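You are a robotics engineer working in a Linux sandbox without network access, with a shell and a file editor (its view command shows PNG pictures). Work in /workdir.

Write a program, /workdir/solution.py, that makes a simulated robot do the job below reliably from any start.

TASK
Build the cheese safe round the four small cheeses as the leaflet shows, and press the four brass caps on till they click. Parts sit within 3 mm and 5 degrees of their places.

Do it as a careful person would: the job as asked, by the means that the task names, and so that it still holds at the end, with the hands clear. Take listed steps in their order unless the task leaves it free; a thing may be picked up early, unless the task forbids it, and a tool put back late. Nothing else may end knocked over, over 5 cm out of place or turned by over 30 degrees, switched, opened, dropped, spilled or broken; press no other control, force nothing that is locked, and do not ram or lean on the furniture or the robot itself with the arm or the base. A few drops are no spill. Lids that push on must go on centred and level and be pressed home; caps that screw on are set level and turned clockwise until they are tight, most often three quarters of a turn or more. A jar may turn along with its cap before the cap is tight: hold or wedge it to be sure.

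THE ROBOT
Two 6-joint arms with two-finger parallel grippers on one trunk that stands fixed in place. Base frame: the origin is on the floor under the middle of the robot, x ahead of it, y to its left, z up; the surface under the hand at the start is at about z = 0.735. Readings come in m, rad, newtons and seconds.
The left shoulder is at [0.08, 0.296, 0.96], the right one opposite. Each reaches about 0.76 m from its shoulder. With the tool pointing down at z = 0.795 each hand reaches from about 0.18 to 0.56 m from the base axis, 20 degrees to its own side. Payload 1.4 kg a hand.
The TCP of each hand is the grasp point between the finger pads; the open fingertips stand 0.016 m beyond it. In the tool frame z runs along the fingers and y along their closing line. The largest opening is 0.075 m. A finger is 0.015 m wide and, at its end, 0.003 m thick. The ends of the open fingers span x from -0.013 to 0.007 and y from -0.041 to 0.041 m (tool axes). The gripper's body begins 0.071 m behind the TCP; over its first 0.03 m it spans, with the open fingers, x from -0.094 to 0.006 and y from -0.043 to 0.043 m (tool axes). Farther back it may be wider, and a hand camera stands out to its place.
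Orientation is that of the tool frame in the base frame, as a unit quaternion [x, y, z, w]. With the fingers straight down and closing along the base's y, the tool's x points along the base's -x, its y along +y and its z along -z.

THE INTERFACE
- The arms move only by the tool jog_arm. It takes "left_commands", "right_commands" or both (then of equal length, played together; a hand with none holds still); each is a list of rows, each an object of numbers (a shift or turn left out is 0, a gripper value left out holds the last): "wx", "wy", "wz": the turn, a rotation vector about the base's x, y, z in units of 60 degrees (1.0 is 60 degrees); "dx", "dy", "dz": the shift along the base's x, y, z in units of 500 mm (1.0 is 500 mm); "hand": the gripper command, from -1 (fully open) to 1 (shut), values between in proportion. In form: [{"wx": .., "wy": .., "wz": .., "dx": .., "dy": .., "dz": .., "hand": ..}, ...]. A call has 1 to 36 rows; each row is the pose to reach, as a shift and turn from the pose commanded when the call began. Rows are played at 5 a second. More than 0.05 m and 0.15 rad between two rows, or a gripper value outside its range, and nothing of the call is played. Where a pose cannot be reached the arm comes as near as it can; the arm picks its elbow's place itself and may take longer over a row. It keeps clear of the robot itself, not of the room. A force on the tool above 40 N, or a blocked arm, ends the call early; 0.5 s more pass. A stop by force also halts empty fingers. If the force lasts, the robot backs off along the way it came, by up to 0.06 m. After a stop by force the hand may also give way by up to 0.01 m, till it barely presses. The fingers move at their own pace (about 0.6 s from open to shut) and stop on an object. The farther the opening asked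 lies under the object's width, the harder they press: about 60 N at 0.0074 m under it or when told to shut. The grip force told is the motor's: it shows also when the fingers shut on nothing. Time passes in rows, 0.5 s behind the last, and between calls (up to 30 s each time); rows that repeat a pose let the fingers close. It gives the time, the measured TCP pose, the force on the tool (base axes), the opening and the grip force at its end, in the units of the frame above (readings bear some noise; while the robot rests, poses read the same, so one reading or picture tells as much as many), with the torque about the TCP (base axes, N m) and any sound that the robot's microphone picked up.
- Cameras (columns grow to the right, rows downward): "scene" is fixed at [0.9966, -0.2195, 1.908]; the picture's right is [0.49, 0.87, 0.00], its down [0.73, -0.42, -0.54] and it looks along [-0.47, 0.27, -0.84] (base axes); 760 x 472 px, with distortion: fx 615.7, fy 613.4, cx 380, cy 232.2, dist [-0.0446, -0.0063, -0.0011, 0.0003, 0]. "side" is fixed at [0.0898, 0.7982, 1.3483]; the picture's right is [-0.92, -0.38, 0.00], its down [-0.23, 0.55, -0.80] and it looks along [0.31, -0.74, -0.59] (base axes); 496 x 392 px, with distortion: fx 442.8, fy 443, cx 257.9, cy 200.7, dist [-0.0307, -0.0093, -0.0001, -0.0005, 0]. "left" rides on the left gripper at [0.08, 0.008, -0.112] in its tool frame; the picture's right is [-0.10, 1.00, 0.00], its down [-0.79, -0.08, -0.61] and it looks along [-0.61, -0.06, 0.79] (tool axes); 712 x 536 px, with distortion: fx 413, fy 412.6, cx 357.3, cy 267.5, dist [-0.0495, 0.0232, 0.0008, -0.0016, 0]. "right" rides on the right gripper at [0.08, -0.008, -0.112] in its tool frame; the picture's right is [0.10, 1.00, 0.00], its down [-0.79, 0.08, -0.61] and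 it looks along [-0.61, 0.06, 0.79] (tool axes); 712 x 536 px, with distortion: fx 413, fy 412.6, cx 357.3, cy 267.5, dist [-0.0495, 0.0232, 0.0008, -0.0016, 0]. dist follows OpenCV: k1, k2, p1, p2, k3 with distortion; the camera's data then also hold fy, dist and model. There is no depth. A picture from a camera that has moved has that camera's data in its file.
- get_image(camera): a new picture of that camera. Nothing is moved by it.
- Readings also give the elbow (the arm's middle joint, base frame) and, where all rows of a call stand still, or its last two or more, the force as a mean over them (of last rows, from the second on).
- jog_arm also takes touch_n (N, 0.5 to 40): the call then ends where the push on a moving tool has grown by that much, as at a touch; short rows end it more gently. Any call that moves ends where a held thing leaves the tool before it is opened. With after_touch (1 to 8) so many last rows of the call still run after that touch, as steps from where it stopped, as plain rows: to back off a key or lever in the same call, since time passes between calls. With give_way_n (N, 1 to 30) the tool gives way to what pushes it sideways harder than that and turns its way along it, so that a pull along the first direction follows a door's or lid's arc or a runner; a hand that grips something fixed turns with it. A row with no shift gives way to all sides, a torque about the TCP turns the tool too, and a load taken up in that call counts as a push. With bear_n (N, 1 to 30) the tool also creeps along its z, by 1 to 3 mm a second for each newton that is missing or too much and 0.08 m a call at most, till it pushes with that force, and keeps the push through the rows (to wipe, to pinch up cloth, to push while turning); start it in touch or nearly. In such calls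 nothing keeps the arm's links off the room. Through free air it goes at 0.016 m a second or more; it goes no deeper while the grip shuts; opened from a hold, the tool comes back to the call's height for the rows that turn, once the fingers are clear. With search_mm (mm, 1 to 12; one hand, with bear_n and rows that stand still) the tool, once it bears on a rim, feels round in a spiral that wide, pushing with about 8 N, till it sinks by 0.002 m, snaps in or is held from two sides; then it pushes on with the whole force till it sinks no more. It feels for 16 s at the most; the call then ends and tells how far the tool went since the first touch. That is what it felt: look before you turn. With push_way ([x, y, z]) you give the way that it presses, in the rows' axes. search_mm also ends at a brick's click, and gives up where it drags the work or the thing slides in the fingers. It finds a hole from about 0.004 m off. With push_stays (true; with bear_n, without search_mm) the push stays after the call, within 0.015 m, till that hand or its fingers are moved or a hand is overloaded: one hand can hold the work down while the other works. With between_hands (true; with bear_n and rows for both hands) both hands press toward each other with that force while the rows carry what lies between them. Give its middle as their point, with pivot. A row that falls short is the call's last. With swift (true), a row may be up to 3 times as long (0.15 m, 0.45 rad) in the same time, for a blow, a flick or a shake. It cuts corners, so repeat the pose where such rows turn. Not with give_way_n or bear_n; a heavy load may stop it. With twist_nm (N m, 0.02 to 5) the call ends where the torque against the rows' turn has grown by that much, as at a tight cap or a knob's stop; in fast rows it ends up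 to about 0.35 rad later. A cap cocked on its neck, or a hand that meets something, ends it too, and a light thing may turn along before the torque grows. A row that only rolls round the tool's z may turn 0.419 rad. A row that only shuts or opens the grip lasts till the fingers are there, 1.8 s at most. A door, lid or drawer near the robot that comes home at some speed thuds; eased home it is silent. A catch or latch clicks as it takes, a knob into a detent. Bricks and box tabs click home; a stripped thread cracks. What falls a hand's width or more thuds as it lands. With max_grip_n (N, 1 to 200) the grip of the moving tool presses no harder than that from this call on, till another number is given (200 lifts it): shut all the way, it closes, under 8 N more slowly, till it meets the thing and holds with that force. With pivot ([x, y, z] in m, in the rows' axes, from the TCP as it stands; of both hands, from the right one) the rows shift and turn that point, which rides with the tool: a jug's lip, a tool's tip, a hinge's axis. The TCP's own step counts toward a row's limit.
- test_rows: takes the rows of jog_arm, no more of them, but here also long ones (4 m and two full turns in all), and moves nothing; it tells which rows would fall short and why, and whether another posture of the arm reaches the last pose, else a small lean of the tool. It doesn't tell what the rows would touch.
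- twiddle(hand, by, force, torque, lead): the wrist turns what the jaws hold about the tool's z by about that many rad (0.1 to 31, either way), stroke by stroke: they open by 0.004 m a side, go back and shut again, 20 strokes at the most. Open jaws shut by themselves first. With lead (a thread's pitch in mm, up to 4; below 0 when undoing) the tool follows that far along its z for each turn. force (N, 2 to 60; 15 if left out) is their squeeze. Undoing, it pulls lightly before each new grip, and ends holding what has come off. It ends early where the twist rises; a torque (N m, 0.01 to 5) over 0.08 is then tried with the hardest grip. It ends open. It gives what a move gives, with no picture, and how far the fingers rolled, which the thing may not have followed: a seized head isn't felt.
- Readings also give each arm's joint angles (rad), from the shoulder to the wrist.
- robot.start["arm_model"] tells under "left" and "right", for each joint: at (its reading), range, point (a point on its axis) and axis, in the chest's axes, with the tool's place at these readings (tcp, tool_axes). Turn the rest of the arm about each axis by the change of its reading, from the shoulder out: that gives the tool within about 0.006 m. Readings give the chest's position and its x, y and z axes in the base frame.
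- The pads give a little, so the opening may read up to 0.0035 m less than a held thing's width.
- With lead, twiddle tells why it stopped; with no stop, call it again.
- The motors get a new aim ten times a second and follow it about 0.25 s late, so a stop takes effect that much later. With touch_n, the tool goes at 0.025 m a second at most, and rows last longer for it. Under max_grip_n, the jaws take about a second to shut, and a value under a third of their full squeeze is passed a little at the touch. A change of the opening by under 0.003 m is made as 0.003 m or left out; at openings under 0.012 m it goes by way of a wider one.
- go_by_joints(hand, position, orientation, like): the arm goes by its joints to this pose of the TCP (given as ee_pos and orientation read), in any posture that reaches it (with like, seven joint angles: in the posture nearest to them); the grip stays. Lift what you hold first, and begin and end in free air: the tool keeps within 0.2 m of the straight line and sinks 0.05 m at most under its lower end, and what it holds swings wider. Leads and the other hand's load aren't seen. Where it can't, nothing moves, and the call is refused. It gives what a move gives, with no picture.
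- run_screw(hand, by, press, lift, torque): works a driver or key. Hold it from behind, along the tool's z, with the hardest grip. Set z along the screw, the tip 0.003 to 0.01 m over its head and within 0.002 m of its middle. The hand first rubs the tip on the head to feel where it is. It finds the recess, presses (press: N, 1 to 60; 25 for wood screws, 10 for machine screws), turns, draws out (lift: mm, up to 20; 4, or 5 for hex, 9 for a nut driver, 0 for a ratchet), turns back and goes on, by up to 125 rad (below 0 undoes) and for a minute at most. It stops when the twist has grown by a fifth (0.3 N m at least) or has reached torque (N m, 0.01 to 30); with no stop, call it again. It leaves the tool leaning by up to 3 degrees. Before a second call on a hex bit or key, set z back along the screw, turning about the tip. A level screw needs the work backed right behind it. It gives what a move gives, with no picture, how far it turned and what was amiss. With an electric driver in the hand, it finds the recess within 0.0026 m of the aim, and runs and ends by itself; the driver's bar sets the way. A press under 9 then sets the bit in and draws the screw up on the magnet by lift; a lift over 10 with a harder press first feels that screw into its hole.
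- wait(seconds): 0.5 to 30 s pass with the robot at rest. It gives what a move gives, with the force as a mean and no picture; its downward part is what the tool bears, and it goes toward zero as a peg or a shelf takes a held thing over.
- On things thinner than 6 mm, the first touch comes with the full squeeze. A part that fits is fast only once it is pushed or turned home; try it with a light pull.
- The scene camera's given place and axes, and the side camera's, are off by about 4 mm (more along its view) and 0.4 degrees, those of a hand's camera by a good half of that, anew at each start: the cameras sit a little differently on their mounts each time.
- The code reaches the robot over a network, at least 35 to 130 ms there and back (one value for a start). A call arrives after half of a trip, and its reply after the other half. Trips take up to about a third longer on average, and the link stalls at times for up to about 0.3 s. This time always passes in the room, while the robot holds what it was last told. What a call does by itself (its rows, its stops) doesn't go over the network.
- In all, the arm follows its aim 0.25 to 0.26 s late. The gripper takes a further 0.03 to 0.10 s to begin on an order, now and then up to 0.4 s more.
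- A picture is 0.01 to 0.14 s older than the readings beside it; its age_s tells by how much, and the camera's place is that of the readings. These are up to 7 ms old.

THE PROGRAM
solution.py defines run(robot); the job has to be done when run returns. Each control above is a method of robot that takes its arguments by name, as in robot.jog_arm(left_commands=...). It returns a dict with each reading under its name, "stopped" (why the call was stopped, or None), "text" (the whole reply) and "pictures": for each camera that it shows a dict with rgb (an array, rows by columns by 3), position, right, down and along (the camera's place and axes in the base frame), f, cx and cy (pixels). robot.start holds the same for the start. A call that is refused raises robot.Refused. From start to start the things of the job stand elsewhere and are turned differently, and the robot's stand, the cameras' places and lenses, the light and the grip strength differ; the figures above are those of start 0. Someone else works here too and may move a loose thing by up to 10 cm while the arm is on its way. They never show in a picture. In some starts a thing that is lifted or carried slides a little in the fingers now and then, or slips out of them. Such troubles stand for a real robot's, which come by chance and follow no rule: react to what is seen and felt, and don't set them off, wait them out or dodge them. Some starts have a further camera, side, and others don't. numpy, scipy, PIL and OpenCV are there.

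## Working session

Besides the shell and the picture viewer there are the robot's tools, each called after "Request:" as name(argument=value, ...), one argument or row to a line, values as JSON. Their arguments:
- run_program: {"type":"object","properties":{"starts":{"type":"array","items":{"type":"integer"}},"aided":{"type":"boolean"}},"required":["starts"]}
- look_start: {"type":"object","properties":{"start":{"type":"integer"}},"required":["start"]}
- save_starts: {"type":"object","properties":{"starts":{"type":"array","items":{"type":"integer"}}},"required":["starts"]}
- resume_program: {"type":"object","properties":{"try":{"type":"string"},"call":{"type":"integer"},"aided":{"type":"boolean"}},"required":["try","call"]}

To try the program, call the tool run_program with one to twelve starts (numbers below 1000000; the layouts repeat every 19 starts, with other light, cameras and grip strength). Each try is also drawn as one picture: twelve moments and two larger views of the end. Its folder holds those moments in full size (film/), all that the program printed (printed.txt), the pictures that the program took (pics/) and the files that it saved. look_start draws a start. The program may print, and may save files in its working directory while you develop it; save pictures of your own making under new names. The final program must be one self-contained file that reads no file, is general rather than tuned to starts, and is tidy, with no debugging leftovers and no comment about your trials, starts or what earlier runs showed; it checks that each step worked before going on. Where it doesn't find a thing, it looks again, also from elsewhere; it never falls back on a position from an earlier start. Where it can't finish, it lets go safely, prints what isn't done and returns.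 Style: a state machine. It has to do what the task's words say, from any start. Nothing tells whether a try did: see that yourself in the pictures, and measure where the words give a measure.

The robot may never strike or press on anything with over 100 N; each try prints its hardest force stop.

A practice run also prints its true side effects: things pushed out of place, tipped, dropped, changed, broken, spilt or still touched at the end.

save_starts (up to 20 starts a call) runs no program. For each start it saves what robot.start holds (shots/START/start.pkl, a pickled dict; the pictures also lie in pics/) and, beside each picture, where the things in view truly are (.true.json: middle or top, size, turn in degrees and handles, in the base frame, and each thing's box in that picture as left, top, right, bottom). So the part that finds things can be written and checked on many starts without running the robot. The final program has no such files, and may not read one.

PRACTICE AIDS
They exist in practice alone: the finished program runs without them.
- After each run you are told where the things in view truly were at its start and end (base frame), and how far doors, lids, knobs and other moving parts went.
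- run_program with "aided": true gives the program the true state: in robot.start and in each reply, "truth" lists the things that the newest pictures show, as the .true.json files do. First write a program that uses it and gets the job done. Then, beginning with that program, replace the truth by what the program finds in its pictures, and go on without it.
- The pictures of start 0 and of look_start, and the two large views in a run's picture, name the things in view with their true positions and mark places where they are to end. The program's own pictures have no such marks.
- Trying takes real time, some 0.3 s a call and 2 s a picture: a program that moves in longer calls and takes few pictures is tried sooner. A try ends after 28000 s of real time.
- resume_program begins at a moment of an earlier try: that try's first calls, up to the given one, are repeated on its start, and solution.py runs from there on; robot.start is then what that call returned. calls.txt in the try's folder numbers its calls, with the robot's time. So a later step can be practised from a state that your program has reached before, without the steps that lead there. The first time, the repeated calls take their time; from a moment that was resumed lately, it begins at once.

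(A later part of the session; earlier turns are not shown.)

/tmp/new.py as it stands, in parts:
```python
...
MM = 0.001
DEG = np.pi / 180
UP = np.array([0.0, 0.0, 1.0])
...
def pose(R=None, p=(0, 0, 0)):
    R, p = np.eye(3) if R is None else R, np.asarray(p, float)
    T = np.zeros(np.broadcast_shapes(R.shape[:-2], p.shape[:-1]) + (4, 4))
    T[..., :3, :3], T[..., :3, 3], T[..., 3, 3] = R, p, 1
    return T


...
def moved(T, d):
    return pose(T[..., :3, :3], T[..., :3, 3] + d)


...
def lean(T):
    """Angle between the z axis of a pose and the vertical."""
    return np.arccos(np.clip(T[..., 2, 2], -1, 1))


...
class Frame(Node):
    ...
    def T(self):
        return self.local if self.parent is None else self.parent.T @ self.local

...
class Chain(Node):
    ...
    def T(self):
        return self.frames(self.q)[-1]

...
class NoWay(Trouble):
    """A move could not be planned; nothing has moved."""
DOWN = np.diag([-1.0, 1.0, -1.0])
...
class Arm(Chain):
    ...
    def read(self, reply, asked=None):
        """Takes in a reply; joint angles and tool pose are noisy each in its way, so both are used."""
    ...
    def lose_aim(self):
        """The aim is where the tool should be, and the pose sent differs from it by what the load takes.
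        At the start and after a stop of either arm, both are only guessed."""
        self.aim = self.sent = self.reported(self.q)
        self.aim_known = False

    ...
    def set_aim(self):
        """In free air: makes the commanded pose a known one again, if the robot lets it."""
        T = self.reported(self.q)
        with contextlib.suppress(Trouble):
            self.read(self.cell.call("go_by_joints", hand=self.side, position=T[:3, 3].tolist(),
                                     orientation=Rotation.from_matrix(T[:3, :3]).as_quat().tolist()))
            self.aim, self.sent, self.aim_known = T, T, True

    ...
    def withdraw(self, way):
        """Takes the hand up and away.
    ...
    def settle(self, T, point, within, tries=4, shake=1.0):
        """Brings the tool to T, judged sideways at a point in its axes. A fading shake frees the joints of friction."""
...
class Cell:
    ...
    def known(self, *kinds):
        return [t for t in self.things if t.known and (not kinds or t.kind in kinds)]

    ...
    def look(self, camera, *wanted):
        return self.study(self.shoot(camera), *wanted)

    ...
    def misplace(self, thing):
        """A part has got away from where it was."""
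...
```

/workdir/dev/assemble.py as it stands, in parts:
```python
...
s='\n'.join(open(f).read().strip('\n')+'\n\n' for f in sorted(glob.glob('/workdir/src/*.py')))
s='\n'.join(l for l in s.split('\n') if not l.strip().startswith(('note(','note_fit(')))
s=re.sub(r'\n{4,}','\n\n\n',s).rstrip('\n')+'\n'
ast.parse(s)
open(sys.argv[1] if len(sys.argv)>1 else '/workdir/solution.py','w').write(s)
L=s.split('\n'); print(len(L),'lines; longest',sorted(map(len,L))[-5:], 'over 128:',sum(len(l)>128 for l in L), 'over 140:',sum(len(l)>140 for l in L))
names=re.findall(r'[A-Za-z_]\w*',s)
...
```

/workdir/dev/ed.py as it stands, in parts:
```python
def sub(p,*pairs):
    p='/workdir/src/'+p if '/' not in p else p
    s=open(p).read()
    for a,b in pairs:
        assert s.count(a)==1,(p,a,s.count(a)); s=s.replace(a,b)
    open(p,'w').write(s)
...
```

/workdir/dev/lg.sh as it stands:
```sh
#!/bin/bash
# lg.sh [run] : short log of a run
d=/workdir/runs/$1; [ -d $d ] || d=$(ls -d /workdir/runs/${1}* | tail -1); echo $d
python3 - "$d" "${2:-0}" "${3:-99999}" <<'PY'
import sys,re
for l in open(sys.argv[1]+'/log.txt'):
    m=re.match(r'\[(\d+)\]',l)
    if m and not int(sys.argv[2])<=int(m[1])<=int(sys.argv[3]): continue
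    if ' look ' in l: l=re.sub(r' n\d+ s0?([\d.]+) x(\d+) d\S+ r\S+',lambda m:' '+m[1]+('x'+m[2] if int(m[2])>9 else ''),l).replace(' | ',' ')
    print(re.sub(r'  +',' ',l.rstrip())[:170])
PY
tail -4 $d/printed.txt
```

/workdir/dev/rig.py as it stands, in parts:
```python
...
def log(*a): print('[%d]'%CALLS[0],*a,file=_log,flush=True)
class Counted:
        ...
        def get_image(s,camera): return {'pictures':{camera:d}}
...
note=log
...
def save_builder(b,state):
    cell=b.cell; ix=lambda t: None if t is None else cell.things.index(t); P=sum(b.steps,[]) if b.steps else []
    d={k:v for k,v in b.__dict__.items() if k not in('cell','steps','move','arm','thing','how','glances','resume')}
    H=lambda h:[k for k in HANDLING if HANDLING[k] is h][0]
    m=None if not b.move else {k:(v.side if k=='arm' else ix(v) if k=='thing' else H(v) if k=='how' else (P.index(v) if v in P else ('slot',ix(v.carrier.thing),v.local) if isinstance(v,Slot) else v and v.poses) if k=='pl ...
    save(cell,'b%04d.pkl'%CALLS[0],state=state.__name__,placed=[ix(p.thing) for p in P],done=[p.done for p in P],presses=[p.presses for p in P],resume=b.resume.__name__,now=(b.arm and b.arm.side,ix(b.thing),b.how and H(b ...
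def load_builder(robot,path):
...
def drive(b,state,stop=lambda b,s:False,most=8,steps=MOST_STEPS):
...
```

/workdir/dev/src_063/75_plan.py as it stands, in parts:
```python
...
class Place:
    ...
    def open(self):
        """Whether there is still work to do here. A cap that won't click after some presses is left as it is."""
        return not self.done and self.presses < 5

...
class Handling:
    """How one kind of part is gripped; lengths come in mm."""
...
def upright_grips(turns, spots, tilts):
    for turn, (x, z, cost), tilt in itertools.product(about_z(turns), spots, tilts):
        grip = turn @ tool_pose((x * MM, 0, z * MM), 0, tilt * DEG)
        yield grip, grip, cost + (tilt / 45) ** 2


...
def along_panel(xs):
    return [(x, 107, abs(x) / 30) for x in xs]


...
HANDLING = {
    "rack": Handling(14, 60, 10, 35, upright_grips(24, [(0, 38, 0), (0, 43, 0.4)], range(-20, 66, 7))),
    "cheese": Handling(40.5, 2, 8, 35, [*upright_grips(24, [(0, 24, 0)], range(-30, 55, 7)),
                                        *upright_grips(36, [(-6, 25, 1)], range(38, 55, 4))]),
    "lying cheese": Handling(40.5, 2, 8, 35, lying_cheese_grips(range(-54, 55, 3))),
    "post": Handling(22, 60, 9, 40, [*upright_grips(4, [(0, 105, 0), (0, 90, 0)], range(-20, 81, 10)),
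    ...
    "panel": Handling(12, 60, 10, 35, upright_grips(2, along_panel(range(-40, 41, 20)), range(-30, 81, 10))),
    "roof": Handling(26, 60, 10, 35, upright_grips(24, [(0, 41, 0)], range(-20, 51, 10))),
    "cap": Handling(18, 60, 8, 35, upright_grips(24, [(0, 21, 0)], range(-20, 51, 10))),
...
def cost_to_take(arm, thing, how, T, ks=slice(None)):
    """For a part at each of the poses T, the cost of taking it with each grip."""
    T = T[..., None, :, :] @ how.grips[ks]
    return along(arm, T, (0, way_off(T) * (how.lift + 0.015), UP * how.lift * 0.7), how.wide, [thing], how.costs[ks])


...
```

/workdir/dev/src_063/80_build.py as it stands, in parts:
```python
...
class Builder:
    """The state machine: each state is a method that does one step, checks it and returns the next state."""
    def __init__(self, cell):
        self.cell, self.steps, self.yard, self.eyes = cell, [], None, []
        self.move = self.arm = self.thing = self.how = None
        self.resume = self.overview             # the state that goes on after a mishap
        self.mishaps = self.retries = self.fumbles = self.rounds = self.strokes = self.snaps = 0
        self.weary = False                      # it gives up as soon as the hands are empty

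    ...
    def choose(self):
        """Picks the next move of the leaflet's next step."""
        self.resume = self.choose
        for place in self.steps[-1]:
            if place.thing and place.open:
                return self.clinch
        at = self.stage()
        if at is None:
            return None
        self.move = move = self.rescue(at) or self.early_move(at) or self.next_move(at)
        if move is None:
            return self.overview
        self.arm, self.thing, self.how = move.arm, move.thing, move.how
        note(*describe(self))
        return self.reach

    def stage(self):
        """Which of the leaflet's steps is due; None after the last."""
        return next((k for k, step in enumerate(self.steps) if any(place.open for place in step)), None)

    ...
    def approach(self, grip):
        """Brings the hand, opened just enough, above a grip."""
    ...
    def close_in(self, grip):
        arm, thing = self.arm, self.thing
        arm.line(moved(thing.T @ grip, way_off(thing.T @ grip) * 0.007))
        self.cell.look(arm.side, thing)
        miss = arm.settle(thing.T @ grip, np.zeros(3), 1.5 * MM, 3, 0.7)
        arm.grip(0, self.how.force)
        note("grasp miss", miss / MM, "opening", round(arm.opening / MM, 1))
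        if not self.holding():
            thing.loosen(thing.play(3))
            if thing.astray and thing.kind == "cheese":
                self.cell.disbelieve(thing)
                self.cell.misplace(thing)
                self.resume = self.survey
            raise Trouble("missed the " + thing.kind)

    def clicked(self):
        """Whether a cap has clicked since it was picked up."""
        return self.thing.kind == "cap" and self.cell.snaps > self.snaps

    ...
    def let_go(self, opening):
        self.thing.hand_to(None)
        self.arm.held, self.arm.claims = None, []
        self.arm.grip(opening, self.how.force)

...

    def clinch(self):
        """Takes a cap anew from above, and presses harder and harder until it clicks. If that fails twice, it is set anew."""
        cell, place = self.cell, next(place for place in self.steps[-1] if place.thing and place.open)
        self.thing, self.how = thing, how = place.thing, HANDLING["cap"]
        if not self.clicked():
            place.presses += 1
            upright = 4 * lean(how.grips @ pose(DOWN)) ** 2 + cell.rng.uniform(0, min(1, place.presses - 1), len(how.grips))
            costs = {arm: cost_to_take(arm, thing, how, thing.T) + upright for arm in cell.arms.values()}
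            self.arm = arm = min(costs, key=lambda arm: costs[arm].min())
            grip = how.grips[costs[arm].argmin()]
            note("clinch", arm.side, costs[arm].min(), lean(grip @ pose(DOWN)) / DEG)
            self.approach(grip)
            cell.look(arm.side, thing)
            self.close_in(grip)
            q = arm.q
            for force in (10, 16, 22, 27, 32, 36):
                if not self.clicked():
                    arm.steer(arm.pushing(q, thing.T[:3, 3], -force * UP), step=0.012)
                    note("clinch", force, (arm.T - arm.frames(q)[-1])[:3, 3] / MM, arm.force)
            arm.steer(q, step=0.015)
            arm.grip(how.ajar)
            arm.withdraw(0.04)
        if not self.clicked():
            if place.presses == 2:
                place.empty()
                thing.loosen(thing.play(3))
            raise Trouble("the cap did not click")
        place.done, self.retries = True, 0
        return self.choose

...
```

View /workdir/v/roofd.png

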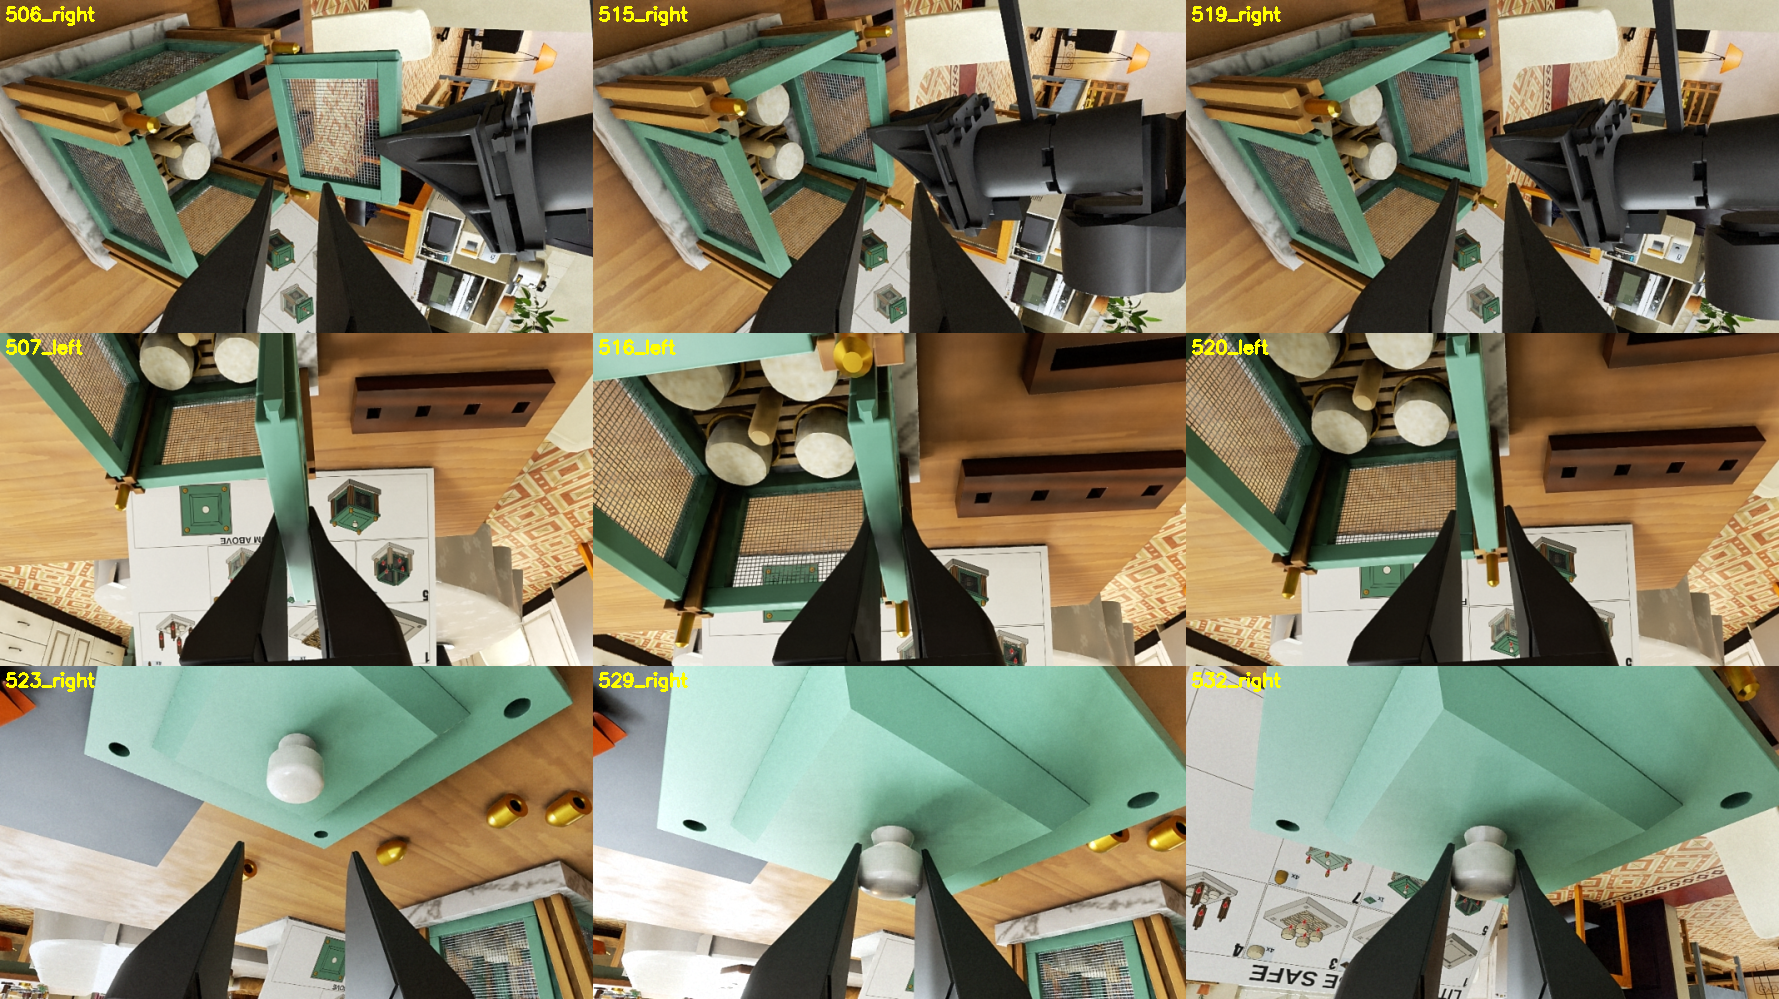

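```bash
cd /workdir && sed -n 103,164p src/75_plan.py && sed -n 185,260p src/75_plan.py
```

```text
# ---------------------------------------------------------------- choosing a hand and a grip
# A grip is the tool's pose in the axes of a part. Its hold is that pose once the jaws have squared the part.

HOVER, STROKE = 0.028, 0.045


class Handling:
    """How one kind of part is gripped; lengths come in mm."""

    def __init__(self, width, force, spare, lift, choices):
        self.width, self.force = width * MM, force
        self.wide, self.ajar = (width + 2 * spare) * MM, (width + 9) * MM       # the opening before and after the hold
        self.lift = lift * MM                                                   # straight up from where it stood
        self.grips, self.holds, self.costs = map(np.array, zip(*choices))


def upright_grips(turns, spots, tilts):
    for turn, (x, z, cost), tilt in itertools.product(about_z(turns), spots, tilts):
        grip = turn @ tool_pose((x * MM, 0, z * MM), 0, tilt * DEG)
        yield grip, grip, cost + (tilt / 45) ** 2


def lying_cap_grips(yaws):
    """Across the cap or end to end, with the fingertips just off the table. The jaws may be askew to it, and banked."""
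    tips = hand_balls(34)[hand_balls(34)[:, 2] > 0]
    for yaw, bank, tilt in itertools.product(yaws, (-12, 0, 12), range(-40, 66, 5)):
        square = 90 * round(yaw / 90)
        T = pose(rx(bank * DEG) @ ry(-tilt * DEG) @ DOWN, (0, 0, 0.009)) @ shift(0, 0, -0.009)
        low = placed(T, tips)
        T = moved(T, UP * max(0, 0.002 - (low[:, 2] - low[:, 3]).min()))
        held = T @ shift(0, apply(inv(T), (0, 0, 0.009))[1], 0)
        frames = [inv(LYING["cap"]) @ pose(rz(a * DEG), (0.001 if square % 180 else -0.002, 0, 0)) for a in (yaw, square)]
        if square % 180 == 0 or bank == 0 and abs(yaw - square) <= 10:
            cost = (tilt / 60) ** 2 + (bank / 18) ** 2 + abs(yaw - square) / 20 + square % 180 / 90
            yield frames[0] @ T, frames[1] @ held, cost


def lying_cheese_grips(tilts):
    """Across a cheese that lies on its side. Either face may become its top."""
    for yaw, tilt, flip in itertools.product((0, np.pi), tilts, (np.eye(4), pose(rx(np.pi), (0, 0, 0.026)))):
        grip = inv(LYING["cheese"]) @ tool_pose((0, 0, 0.0205), yaw, tilt * DEG) @ shift(0, 0, -0.011)
        yield grip, flip @ grip, (tilt / 60) ** 2


def turning_grips():
    """For a post that lies and only has to be turned round on the table."""
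    for (grip, _, cost), roll in itertools.product(upright_grips(1, ALONG_POST, range(50, 131, 20)), about_z(2)):
        yield grip @ roll, grip @ roll, cost - (lean(grip @ pose(DOWN)) / 45 / DEG) ** 2 + 4 * grip[2, 2] ** 2


def raking_grips():
    """For a thing at the origin: the fingers lie over it, and their tips reach down beyond it."""
    tips = hand_balls(12)[hand_balls(12)[:, 2] > 0.012]
    for tilt, roll, short in itertools.product(range(20, 73, 4), range(-90, 91, 30), (0, 0.01, 0.02)):
        T = tool_pose((0, 0, 0), 0, tilt * DEG) @ pose(rz(roll * DEG))
        ends = placed(T, tips)
        low = ends[ends[:, 2] < ends[:, 2].min() + 0.005]
        way = 0.02 - short - low[:, 0].mean(), -low[:, 1].mean(), 0.008 + short / 5 - low[:, 2].min()
        for grip in about_z(24) @ moved(T, way):
            yield grip, grip, (tilt / 40) ** 2 + abs(roll) / 120 + short / 0.004


        *upright_grips(2, along_panel(range(-45, 46, 15)), range(-60, 81, 10)),
        *upright_grips(2, [(-56, z, 1.5) for z in range(45, 106, 12)], range(20, 91, 10))]),
    "far cap": Handling(12, 60, 0, 35, raking_grips()),
}


def handling(kind, T, roughly=False):
    """How to grip a part that lies at T; roughly, if it only has to get to another spot on the table."""
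    if kind in LYING and lean(T) > 1:
        return HANDLING["awkward cap" if roughly and kind == "cap" else "lying " + kind]
    if kind in FALLEN and lean(T) > 0.15:
        return HANDLING["awkward post" if roughly and kind == "post" else "fallen " + kind]
    return HANDLING[kind]


def awkwardness(arm, T, opening, ignore=(), need=1.5 * MM):
    """For tool poses: nought if easy, more near the joints' limits and near things, infinite if impossible."""
    q, spare = arm.joints_for(T, 2)
    cost, ok = np.full(len(T), np.inf), spare > 0.05 * (need > 0)
    if ok.any():
        gap = arm.room(q[ok], opening, False, (arm.other, *ignore), 0.025)
        tight = (np.clip(0.01 - gap, 0, 1) / 0.007) ** 2 + (0.025 - gap) * 15
        cost[ok] = np.where(gap > need, tight, np.inf) + (np.clip(0.35 - spare[ok], 0, 1) / 0.2) ** 2 + 0.1 * q[ok, 4] ** 2
    return cost


def along(arm, T, ways, opening, ignore, cost, need=1.5 * MM):
    """The mean awkwardness of tool poses that are moved in each of some ways, added to a cost."""
    cost = np.zeros(T.shape[:-2]) + cost
    for way in ways:
        ok = np.isfinite(cost)
        if ok.any():
            cost[ok] += awkwardness(arm, moved(T, way)[ok], opening, ignore, need) / len(ways)
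    return cost


def cost_to_take(arm, thing, how, T, ks=slice(None)):
    """For a part at each of the poses T, the cost of taking it with each grip."""
    T = T[..., None, :, :] @ how.grips[ks]
    return along(arm, T, (0, way_off(T) * (how.lift + 0.015), UP * how.lift * 0.7), how.wide, [thing], how.costs[ks])


def cost_to_put(arm, thing, how, place, holds, bias=0.0):
    """For each hold: the cost of the easiest seat, which one that is, and how far above it the hand lets go.
    Before the thing is in the hand, there has to be some room to spare."""
    seats, (hover, need) = place.seats(), (0.006, -MM) if arm.held else (HOVER, 1.5 * MM)
    T, tilt = seats[:, None] @ holds, lean(seats[0] @ holds @ pose(DOWN))
    ways = UP * (place.entry + hover), UP * max(place.entry, place.shorts[-1])
    above = along(arm, T, ways, how.ajar, [thing], bias + 0.3 * tilt ** 2, need)
    cost = np.vstack([along(arm, T, [UP * short], how.ajar, [thing], above, need) + short / place.fall
                      for short in place.shorts])
    best = cost.argmin(0)
    return cost.min(0), best % len(seats), place.shorts[best // len(seats)]


def easiest(cost, count):
    return np.argsort(cost)[:min(count, np.isfinite(cost).sum())]


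class Move:
    """The easiest way to take one of some things to a place; with some whim, another good one."""

    def __init__(self, cell, things, place, bias=0.0, whim=0.0):
        self.cost, self.place = np.inf, place
        for thing, arm in itertools.product(things, cell.arms.values()):
            how = handling(thing.kind, thing.T, isinstance(place, Station))
            take = cost_to_take(arm, thing, how, thing.T) + cell.rng.uniform(0, whim, len(how.grips))
            ks = easiest(take, 100)
            if len(ks):
                put, turns, shorts = cost_to_put(arm, thing, how, place, how.holds[ks], bias)
                k = np.argmin(take[ks] + put)
                if take[ks[k]] + put[k] < self.cost:
                    self.cost, self.thing, self.arm, self.how = take[ks[k]] + put[k], thing, arm, how
                    self.grip, self.hold, self.turn, self.short = how.grips[ks[k]], how.holds[ks[k]], turns[k], shorts[k]

    def revise(self, places):
```

```bash
cd /workdir && diff -r src dev/src_063 && python3 - <<'E'
exec(open('dev/ed.py').read())
sub('75_plan.py',('''    "roof": Handling(26,''','''    "wall": Handling(12, 60, 16, 20, upright_grips(2, along_panel(range(-30, 31, 15)), range(-30, 61, 10))),
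    "roof": Handling(26,'''))
sub('80_build.py',
('''        self.weary = False    ''','''        self.walls = []                         # the panels that are to be stood upright
        self.weary = False    '''),
('''        self.resume = self.choose
        for place in self.steps[-1]:
''','''        self.resume = self.choose
        if self.walls:
            return self.plumb
        for place in self.steps[-1]:
'''),
('''        self.resume = self.survey
        cell.misplace(thing)
        self.let_go(self.how.wide)
''','''        self.resume = self.survey
        if thing.kind == "roof" and self.fumbles:
            self.walls = cell.known("panel")
        cell.misplace(thing)
        self.let_go(self.how.wide)
'''),
('''    def clinch(self):
''','''    def take_again(self, whim):
        """Grips a part that is in its place, from as steeply above as may be. Gives the grip."""
        cell, thing, how = self.cell, self.thing, self.how
        upright = 4 * lean(how.grips @ pose(DOWN)) ** 2 + cell.rng.uniform(0, whim, len(how.grips))
        costs = {arm: cost_to_take(arm, thing, how, thing.T) + upright for arm in cell.arms.values()}
        self.arm = arm = min(costs, key=lambda arm: costs[arm].min())
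        if not np.isfinite(costs[arm].min()):
            raise NoWay("no grip reaches the " + thing.kind)
        grip = how.grips[costs[arm].argmin()]
        note("again", thing.kind, thing.T[:3, 3], arm.side, costs[arm].min(), lean(grip @ pose(DOWN)) / DEG)
        self.approach(grip)
        cell.look(arm.side, thing)
        self.close_in(grip)
        return grip

    def plumb(self):
        """A wall that leans keeps the roof off the pins. Its panel is held upright by the top edge, and shaken down."""
        self.thing, self.how = self.walls.pop(), HANDLING["wall"]
        grip = self.take_again(0)
        self.arm.settle(moved(self.thing.T @ grip, -0.005 * UP), np.zeros(3), 1.5 * MM, 2, 0.7)
        self.arm.grip(self.how.wide)
        self.arm.withdraw(0.04)
        return self.choose

    def clinch(self):
'''),
('''            upright = 4 * lean(how.grips @ pose(DOWN)) ** 2 + cell.rng.uniform(0, min(1, place.presses - 1), len(how.grips))
            costs = {arm: cost_to_take(arm, thing, how, thing.T) + upright for arm in cell.arms.values()}
            self.arm = arm = min(costs, key=lambda arm: costs[arm].min())
            grip = how.grips[costs[arm].argmin()]
            note("clinch", arm.side, costs[arm].min(), lean(grip @ pose(DOWN)) / DEG)
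            self.approach(grip)
            cell.look(arm.side, thing)
            self.close_in(grip)
            q = arm.q
''','''            self.take_again(min(1, place.presses - 1))
            arm, q = self.arm, self.arm.q
'''),
('''        cell, place = self.cell, next(place for place in self.steps[-1] if place.thing and place.open)
''','''        place = next(place for place in self.steps[-1] if place.thing and place.open)
'''))
E
sed -i "s/if k not in('cell','steps','move','arm','thing','how','glances','resume')/if k not in('cell','steps','move','arm','thing','how','glances','resume','walls')/" dev/rig.py
cat > solution.py <<'E'
exec(open('/workdir/dev/rig.py').read())
def run(robot):
    b,state=load_builder(robot,'065_start6843/b0471.pkl'); cell=b.cell; Builder.finish=lambda s:None
    for a in cell.arms.values(): a.read(robot.start); a.lose_aim(); a.set_aim()
    def walls(tag):
        S={}
        for cam in ('scene','left','right'):
            for u in cell.robot.get_image(camera=cam)['truth']:
                if 'post' in u['name'] or 'panel' in u['name']: S[tuple(u['centre'])]=(u['name'][-5:],np.round(np.array(u['centre'])*1e3,1).tolist(),u['tilt'])
        log('WALLS',tag,sorted(S.values())); print(tag,[(n,t) for n,c,t in sorted(S.values())])
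    walls('start')
    P=Builder.plumb
    def plumb(s):
        if len(s.walls)==4: walls('before')
        try: return P(s)
        finally: walls('after')
    Builder.plumb=plumb
    drive(b,b.choose,lambda b,s: b.stage()==5,most=9)
    walls('end')
E
python3 dev/assemble.py /tmp/new.py
```

```text
2744 lines; longest [128, 128, 128, 128, 128] over 128: 0 over 140: 0
once: []
```

Request:
resume_program(
  try="064_start6843",
  call=470,
  aided=true,
)

```text
start 6843: the program ran to its end; ended at 1566 s after 376 calls; force stops 0; side effects: none; picture: runs/066_start6843/film.png
truly, at the start (base frame, m): marble base middle [0.482, 0.047, 0.749], turned -90.0 degrees; grooved post middle [0.613, 0.35, 0.815], turned -93.0 degrees; grooved post middle [0.611, 0.298, 0.815], turned -93.0 degrees; grooved post middle [0.608, 0.246, 0.815], turned -93.0 degrees; grooved post middle [0.606, 0.194, 0.815], turned -93.0 degrees; slatted rack middle [0.571, -0.136, 0.759], turned -90.0 degrees; small round cheese middle [0.353, 0.105, 0.756], turned -151.0 degrees; small round cheese middle [0.44, 0.175, 0.748], turned -174.0 degrees; small round cheese middle [0.305, 0.174, 0.756], turned 83.0 degrees; small round cheese middle [0.33, -0.058, 0.756], turned 120.0 degrees; mesh panel middle [0.333, 0.287, 0.794], turned -90.0 degrees; mesh panel middle [0.383, 0.287, 0.794], turned -90.0 degrees; mesh panel middle [0.433, 0.287, 0.794], turned -90.0 degrees; mesh panel middle [0.483, 0.287, 0.794], turned -90.0 degrees; green roof middle [0.408, -0.308, 0.759], turned 89.0 degrees; brass acorn cap middle [0.36, -0.129, 0.744], turned 23.0 degrees
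truly, at the end (base frame, m): marble base middle [0.482, 0.047, 0.749], turned -90.0 degrees; grooved post middle [0.552, 0.117, 0.821], turned -180.0 degrees; grooved post middle [0.412, 0.117, 0.821], turned -90.0 degrees; grooved post middle [0.412, -0.023, 0.821], turned -90.0 degrees; grooved post middle [0.552, -0.023, 0.821], turned -90.0 degrees; slatted rack middle [0.482, 0.047, 0.781], turned -91.0 degrees; small round cheese middle [0.453, 0.076, 0.78], turned 177.0 degrees; small round cheese middle [0.451, 0.017, 0.78], turned 139.0 degrees; small round cheese middle [0.512, 0.075, 0.78], turned -82.0 degrees; small round cheese middle [0.511, 0.016, 0.78], turned 134.0 degrees; mesh panel middle [0.552, 0.046, 0.817], turned -90.0 degrees; mesh panel middle [0.412, 0.046, 0.817], turned 90.0 degrees; mesh panel middle [0.481, 0.117, 0.817], turned 0.0 degrees; mesh panel middle [0.481, -0.023, 0.817], turned 180.0 degrees; green roof middle [0.481, 0.047, 0.897], turned 180.0 degrees; brass acorn cap middle [0.36, -0.129, 0.744], turned 23.0 degrees
start [(' post', 5), (' post', 4), (' post', 4), (' post', 5), ('panel', 4), ('panel', 0), ('panel', 0), ('panel', 4)]
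T 507 the roof did not go down
T 525 the roof did not go down
T 544 the roof did not go down
T 568 the roof did not go down
before [(' post', 5), (' post', 3), (' post', 3), (' post', 4), ('panel', 3), ('panel', 4), ('panel', 0), ('panel', 4)]
after [(' post', 5), (' post', 3), (' post', 3), (' post', 4), ('panel', 4), ('panel', 4), ('panel', 0), ('panel', 4)]
after [(' post', 4), (' post', 3), (' post', 3), (' post', 4), ('panel', 4), ('panel', 3), ('panel', 0), ('panel', 4)]
after [(' post', 4), (' post', 3), (' post', 3), (' post', 4), ('panel', 4), ('panel', 1), ('panel', 0), ('panel', 4)]
after [(' post', 5), (' post', 4), (' post', 4), (' post', 5), ('panel', 4), ('panel', 2), ('panel', 0), ('panel', 4)]
T 672 the roof did not go down
T 695 the roof did not go down
T 720 the roof did not go down
T 744 the roof did not go down
before [(' post', 5), (' post', 3), (' post', 4), (' post', 5), ('panel', 4), ('panel', 0), ('panel', 5), ('panel', 4)]
after [(' post', 5), (' post', 3), (' post', 3), (' post', 5), ('panel', 4), ('panel', 0), ('panel', 5), ('panel', 4)]
after [(' post', 0), (' post', 0), (' post', 0), (' post', 0), ('panel', 0), ('panel', 0), ('panel', 0), ('panel', 0)]
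after [(' post', 0), (' post', 0), (' post', 0), (' post', 0), ('panel', 0), ('panel', 0), ('panel', 0), ('panel', 0)]
after [(' post', 0), (' post', 0), (' post', 0), (' post', 0), ('panel', 0), ('panel', 0), ('panel', 0), ('panel', 0)]
end [(' post', 0), (' post', 0), (' post', 0), (' post', 0), ('panel', 0), ('panel', 0), ('panel', 0), ('panel', 0)]
```

```bash
cd /workdir && cp solution.py dev/x_wall.py; cp dev/final_063.py solution.py; ls runs | tail -2
```

```text
065_start6843
066_start6843
```

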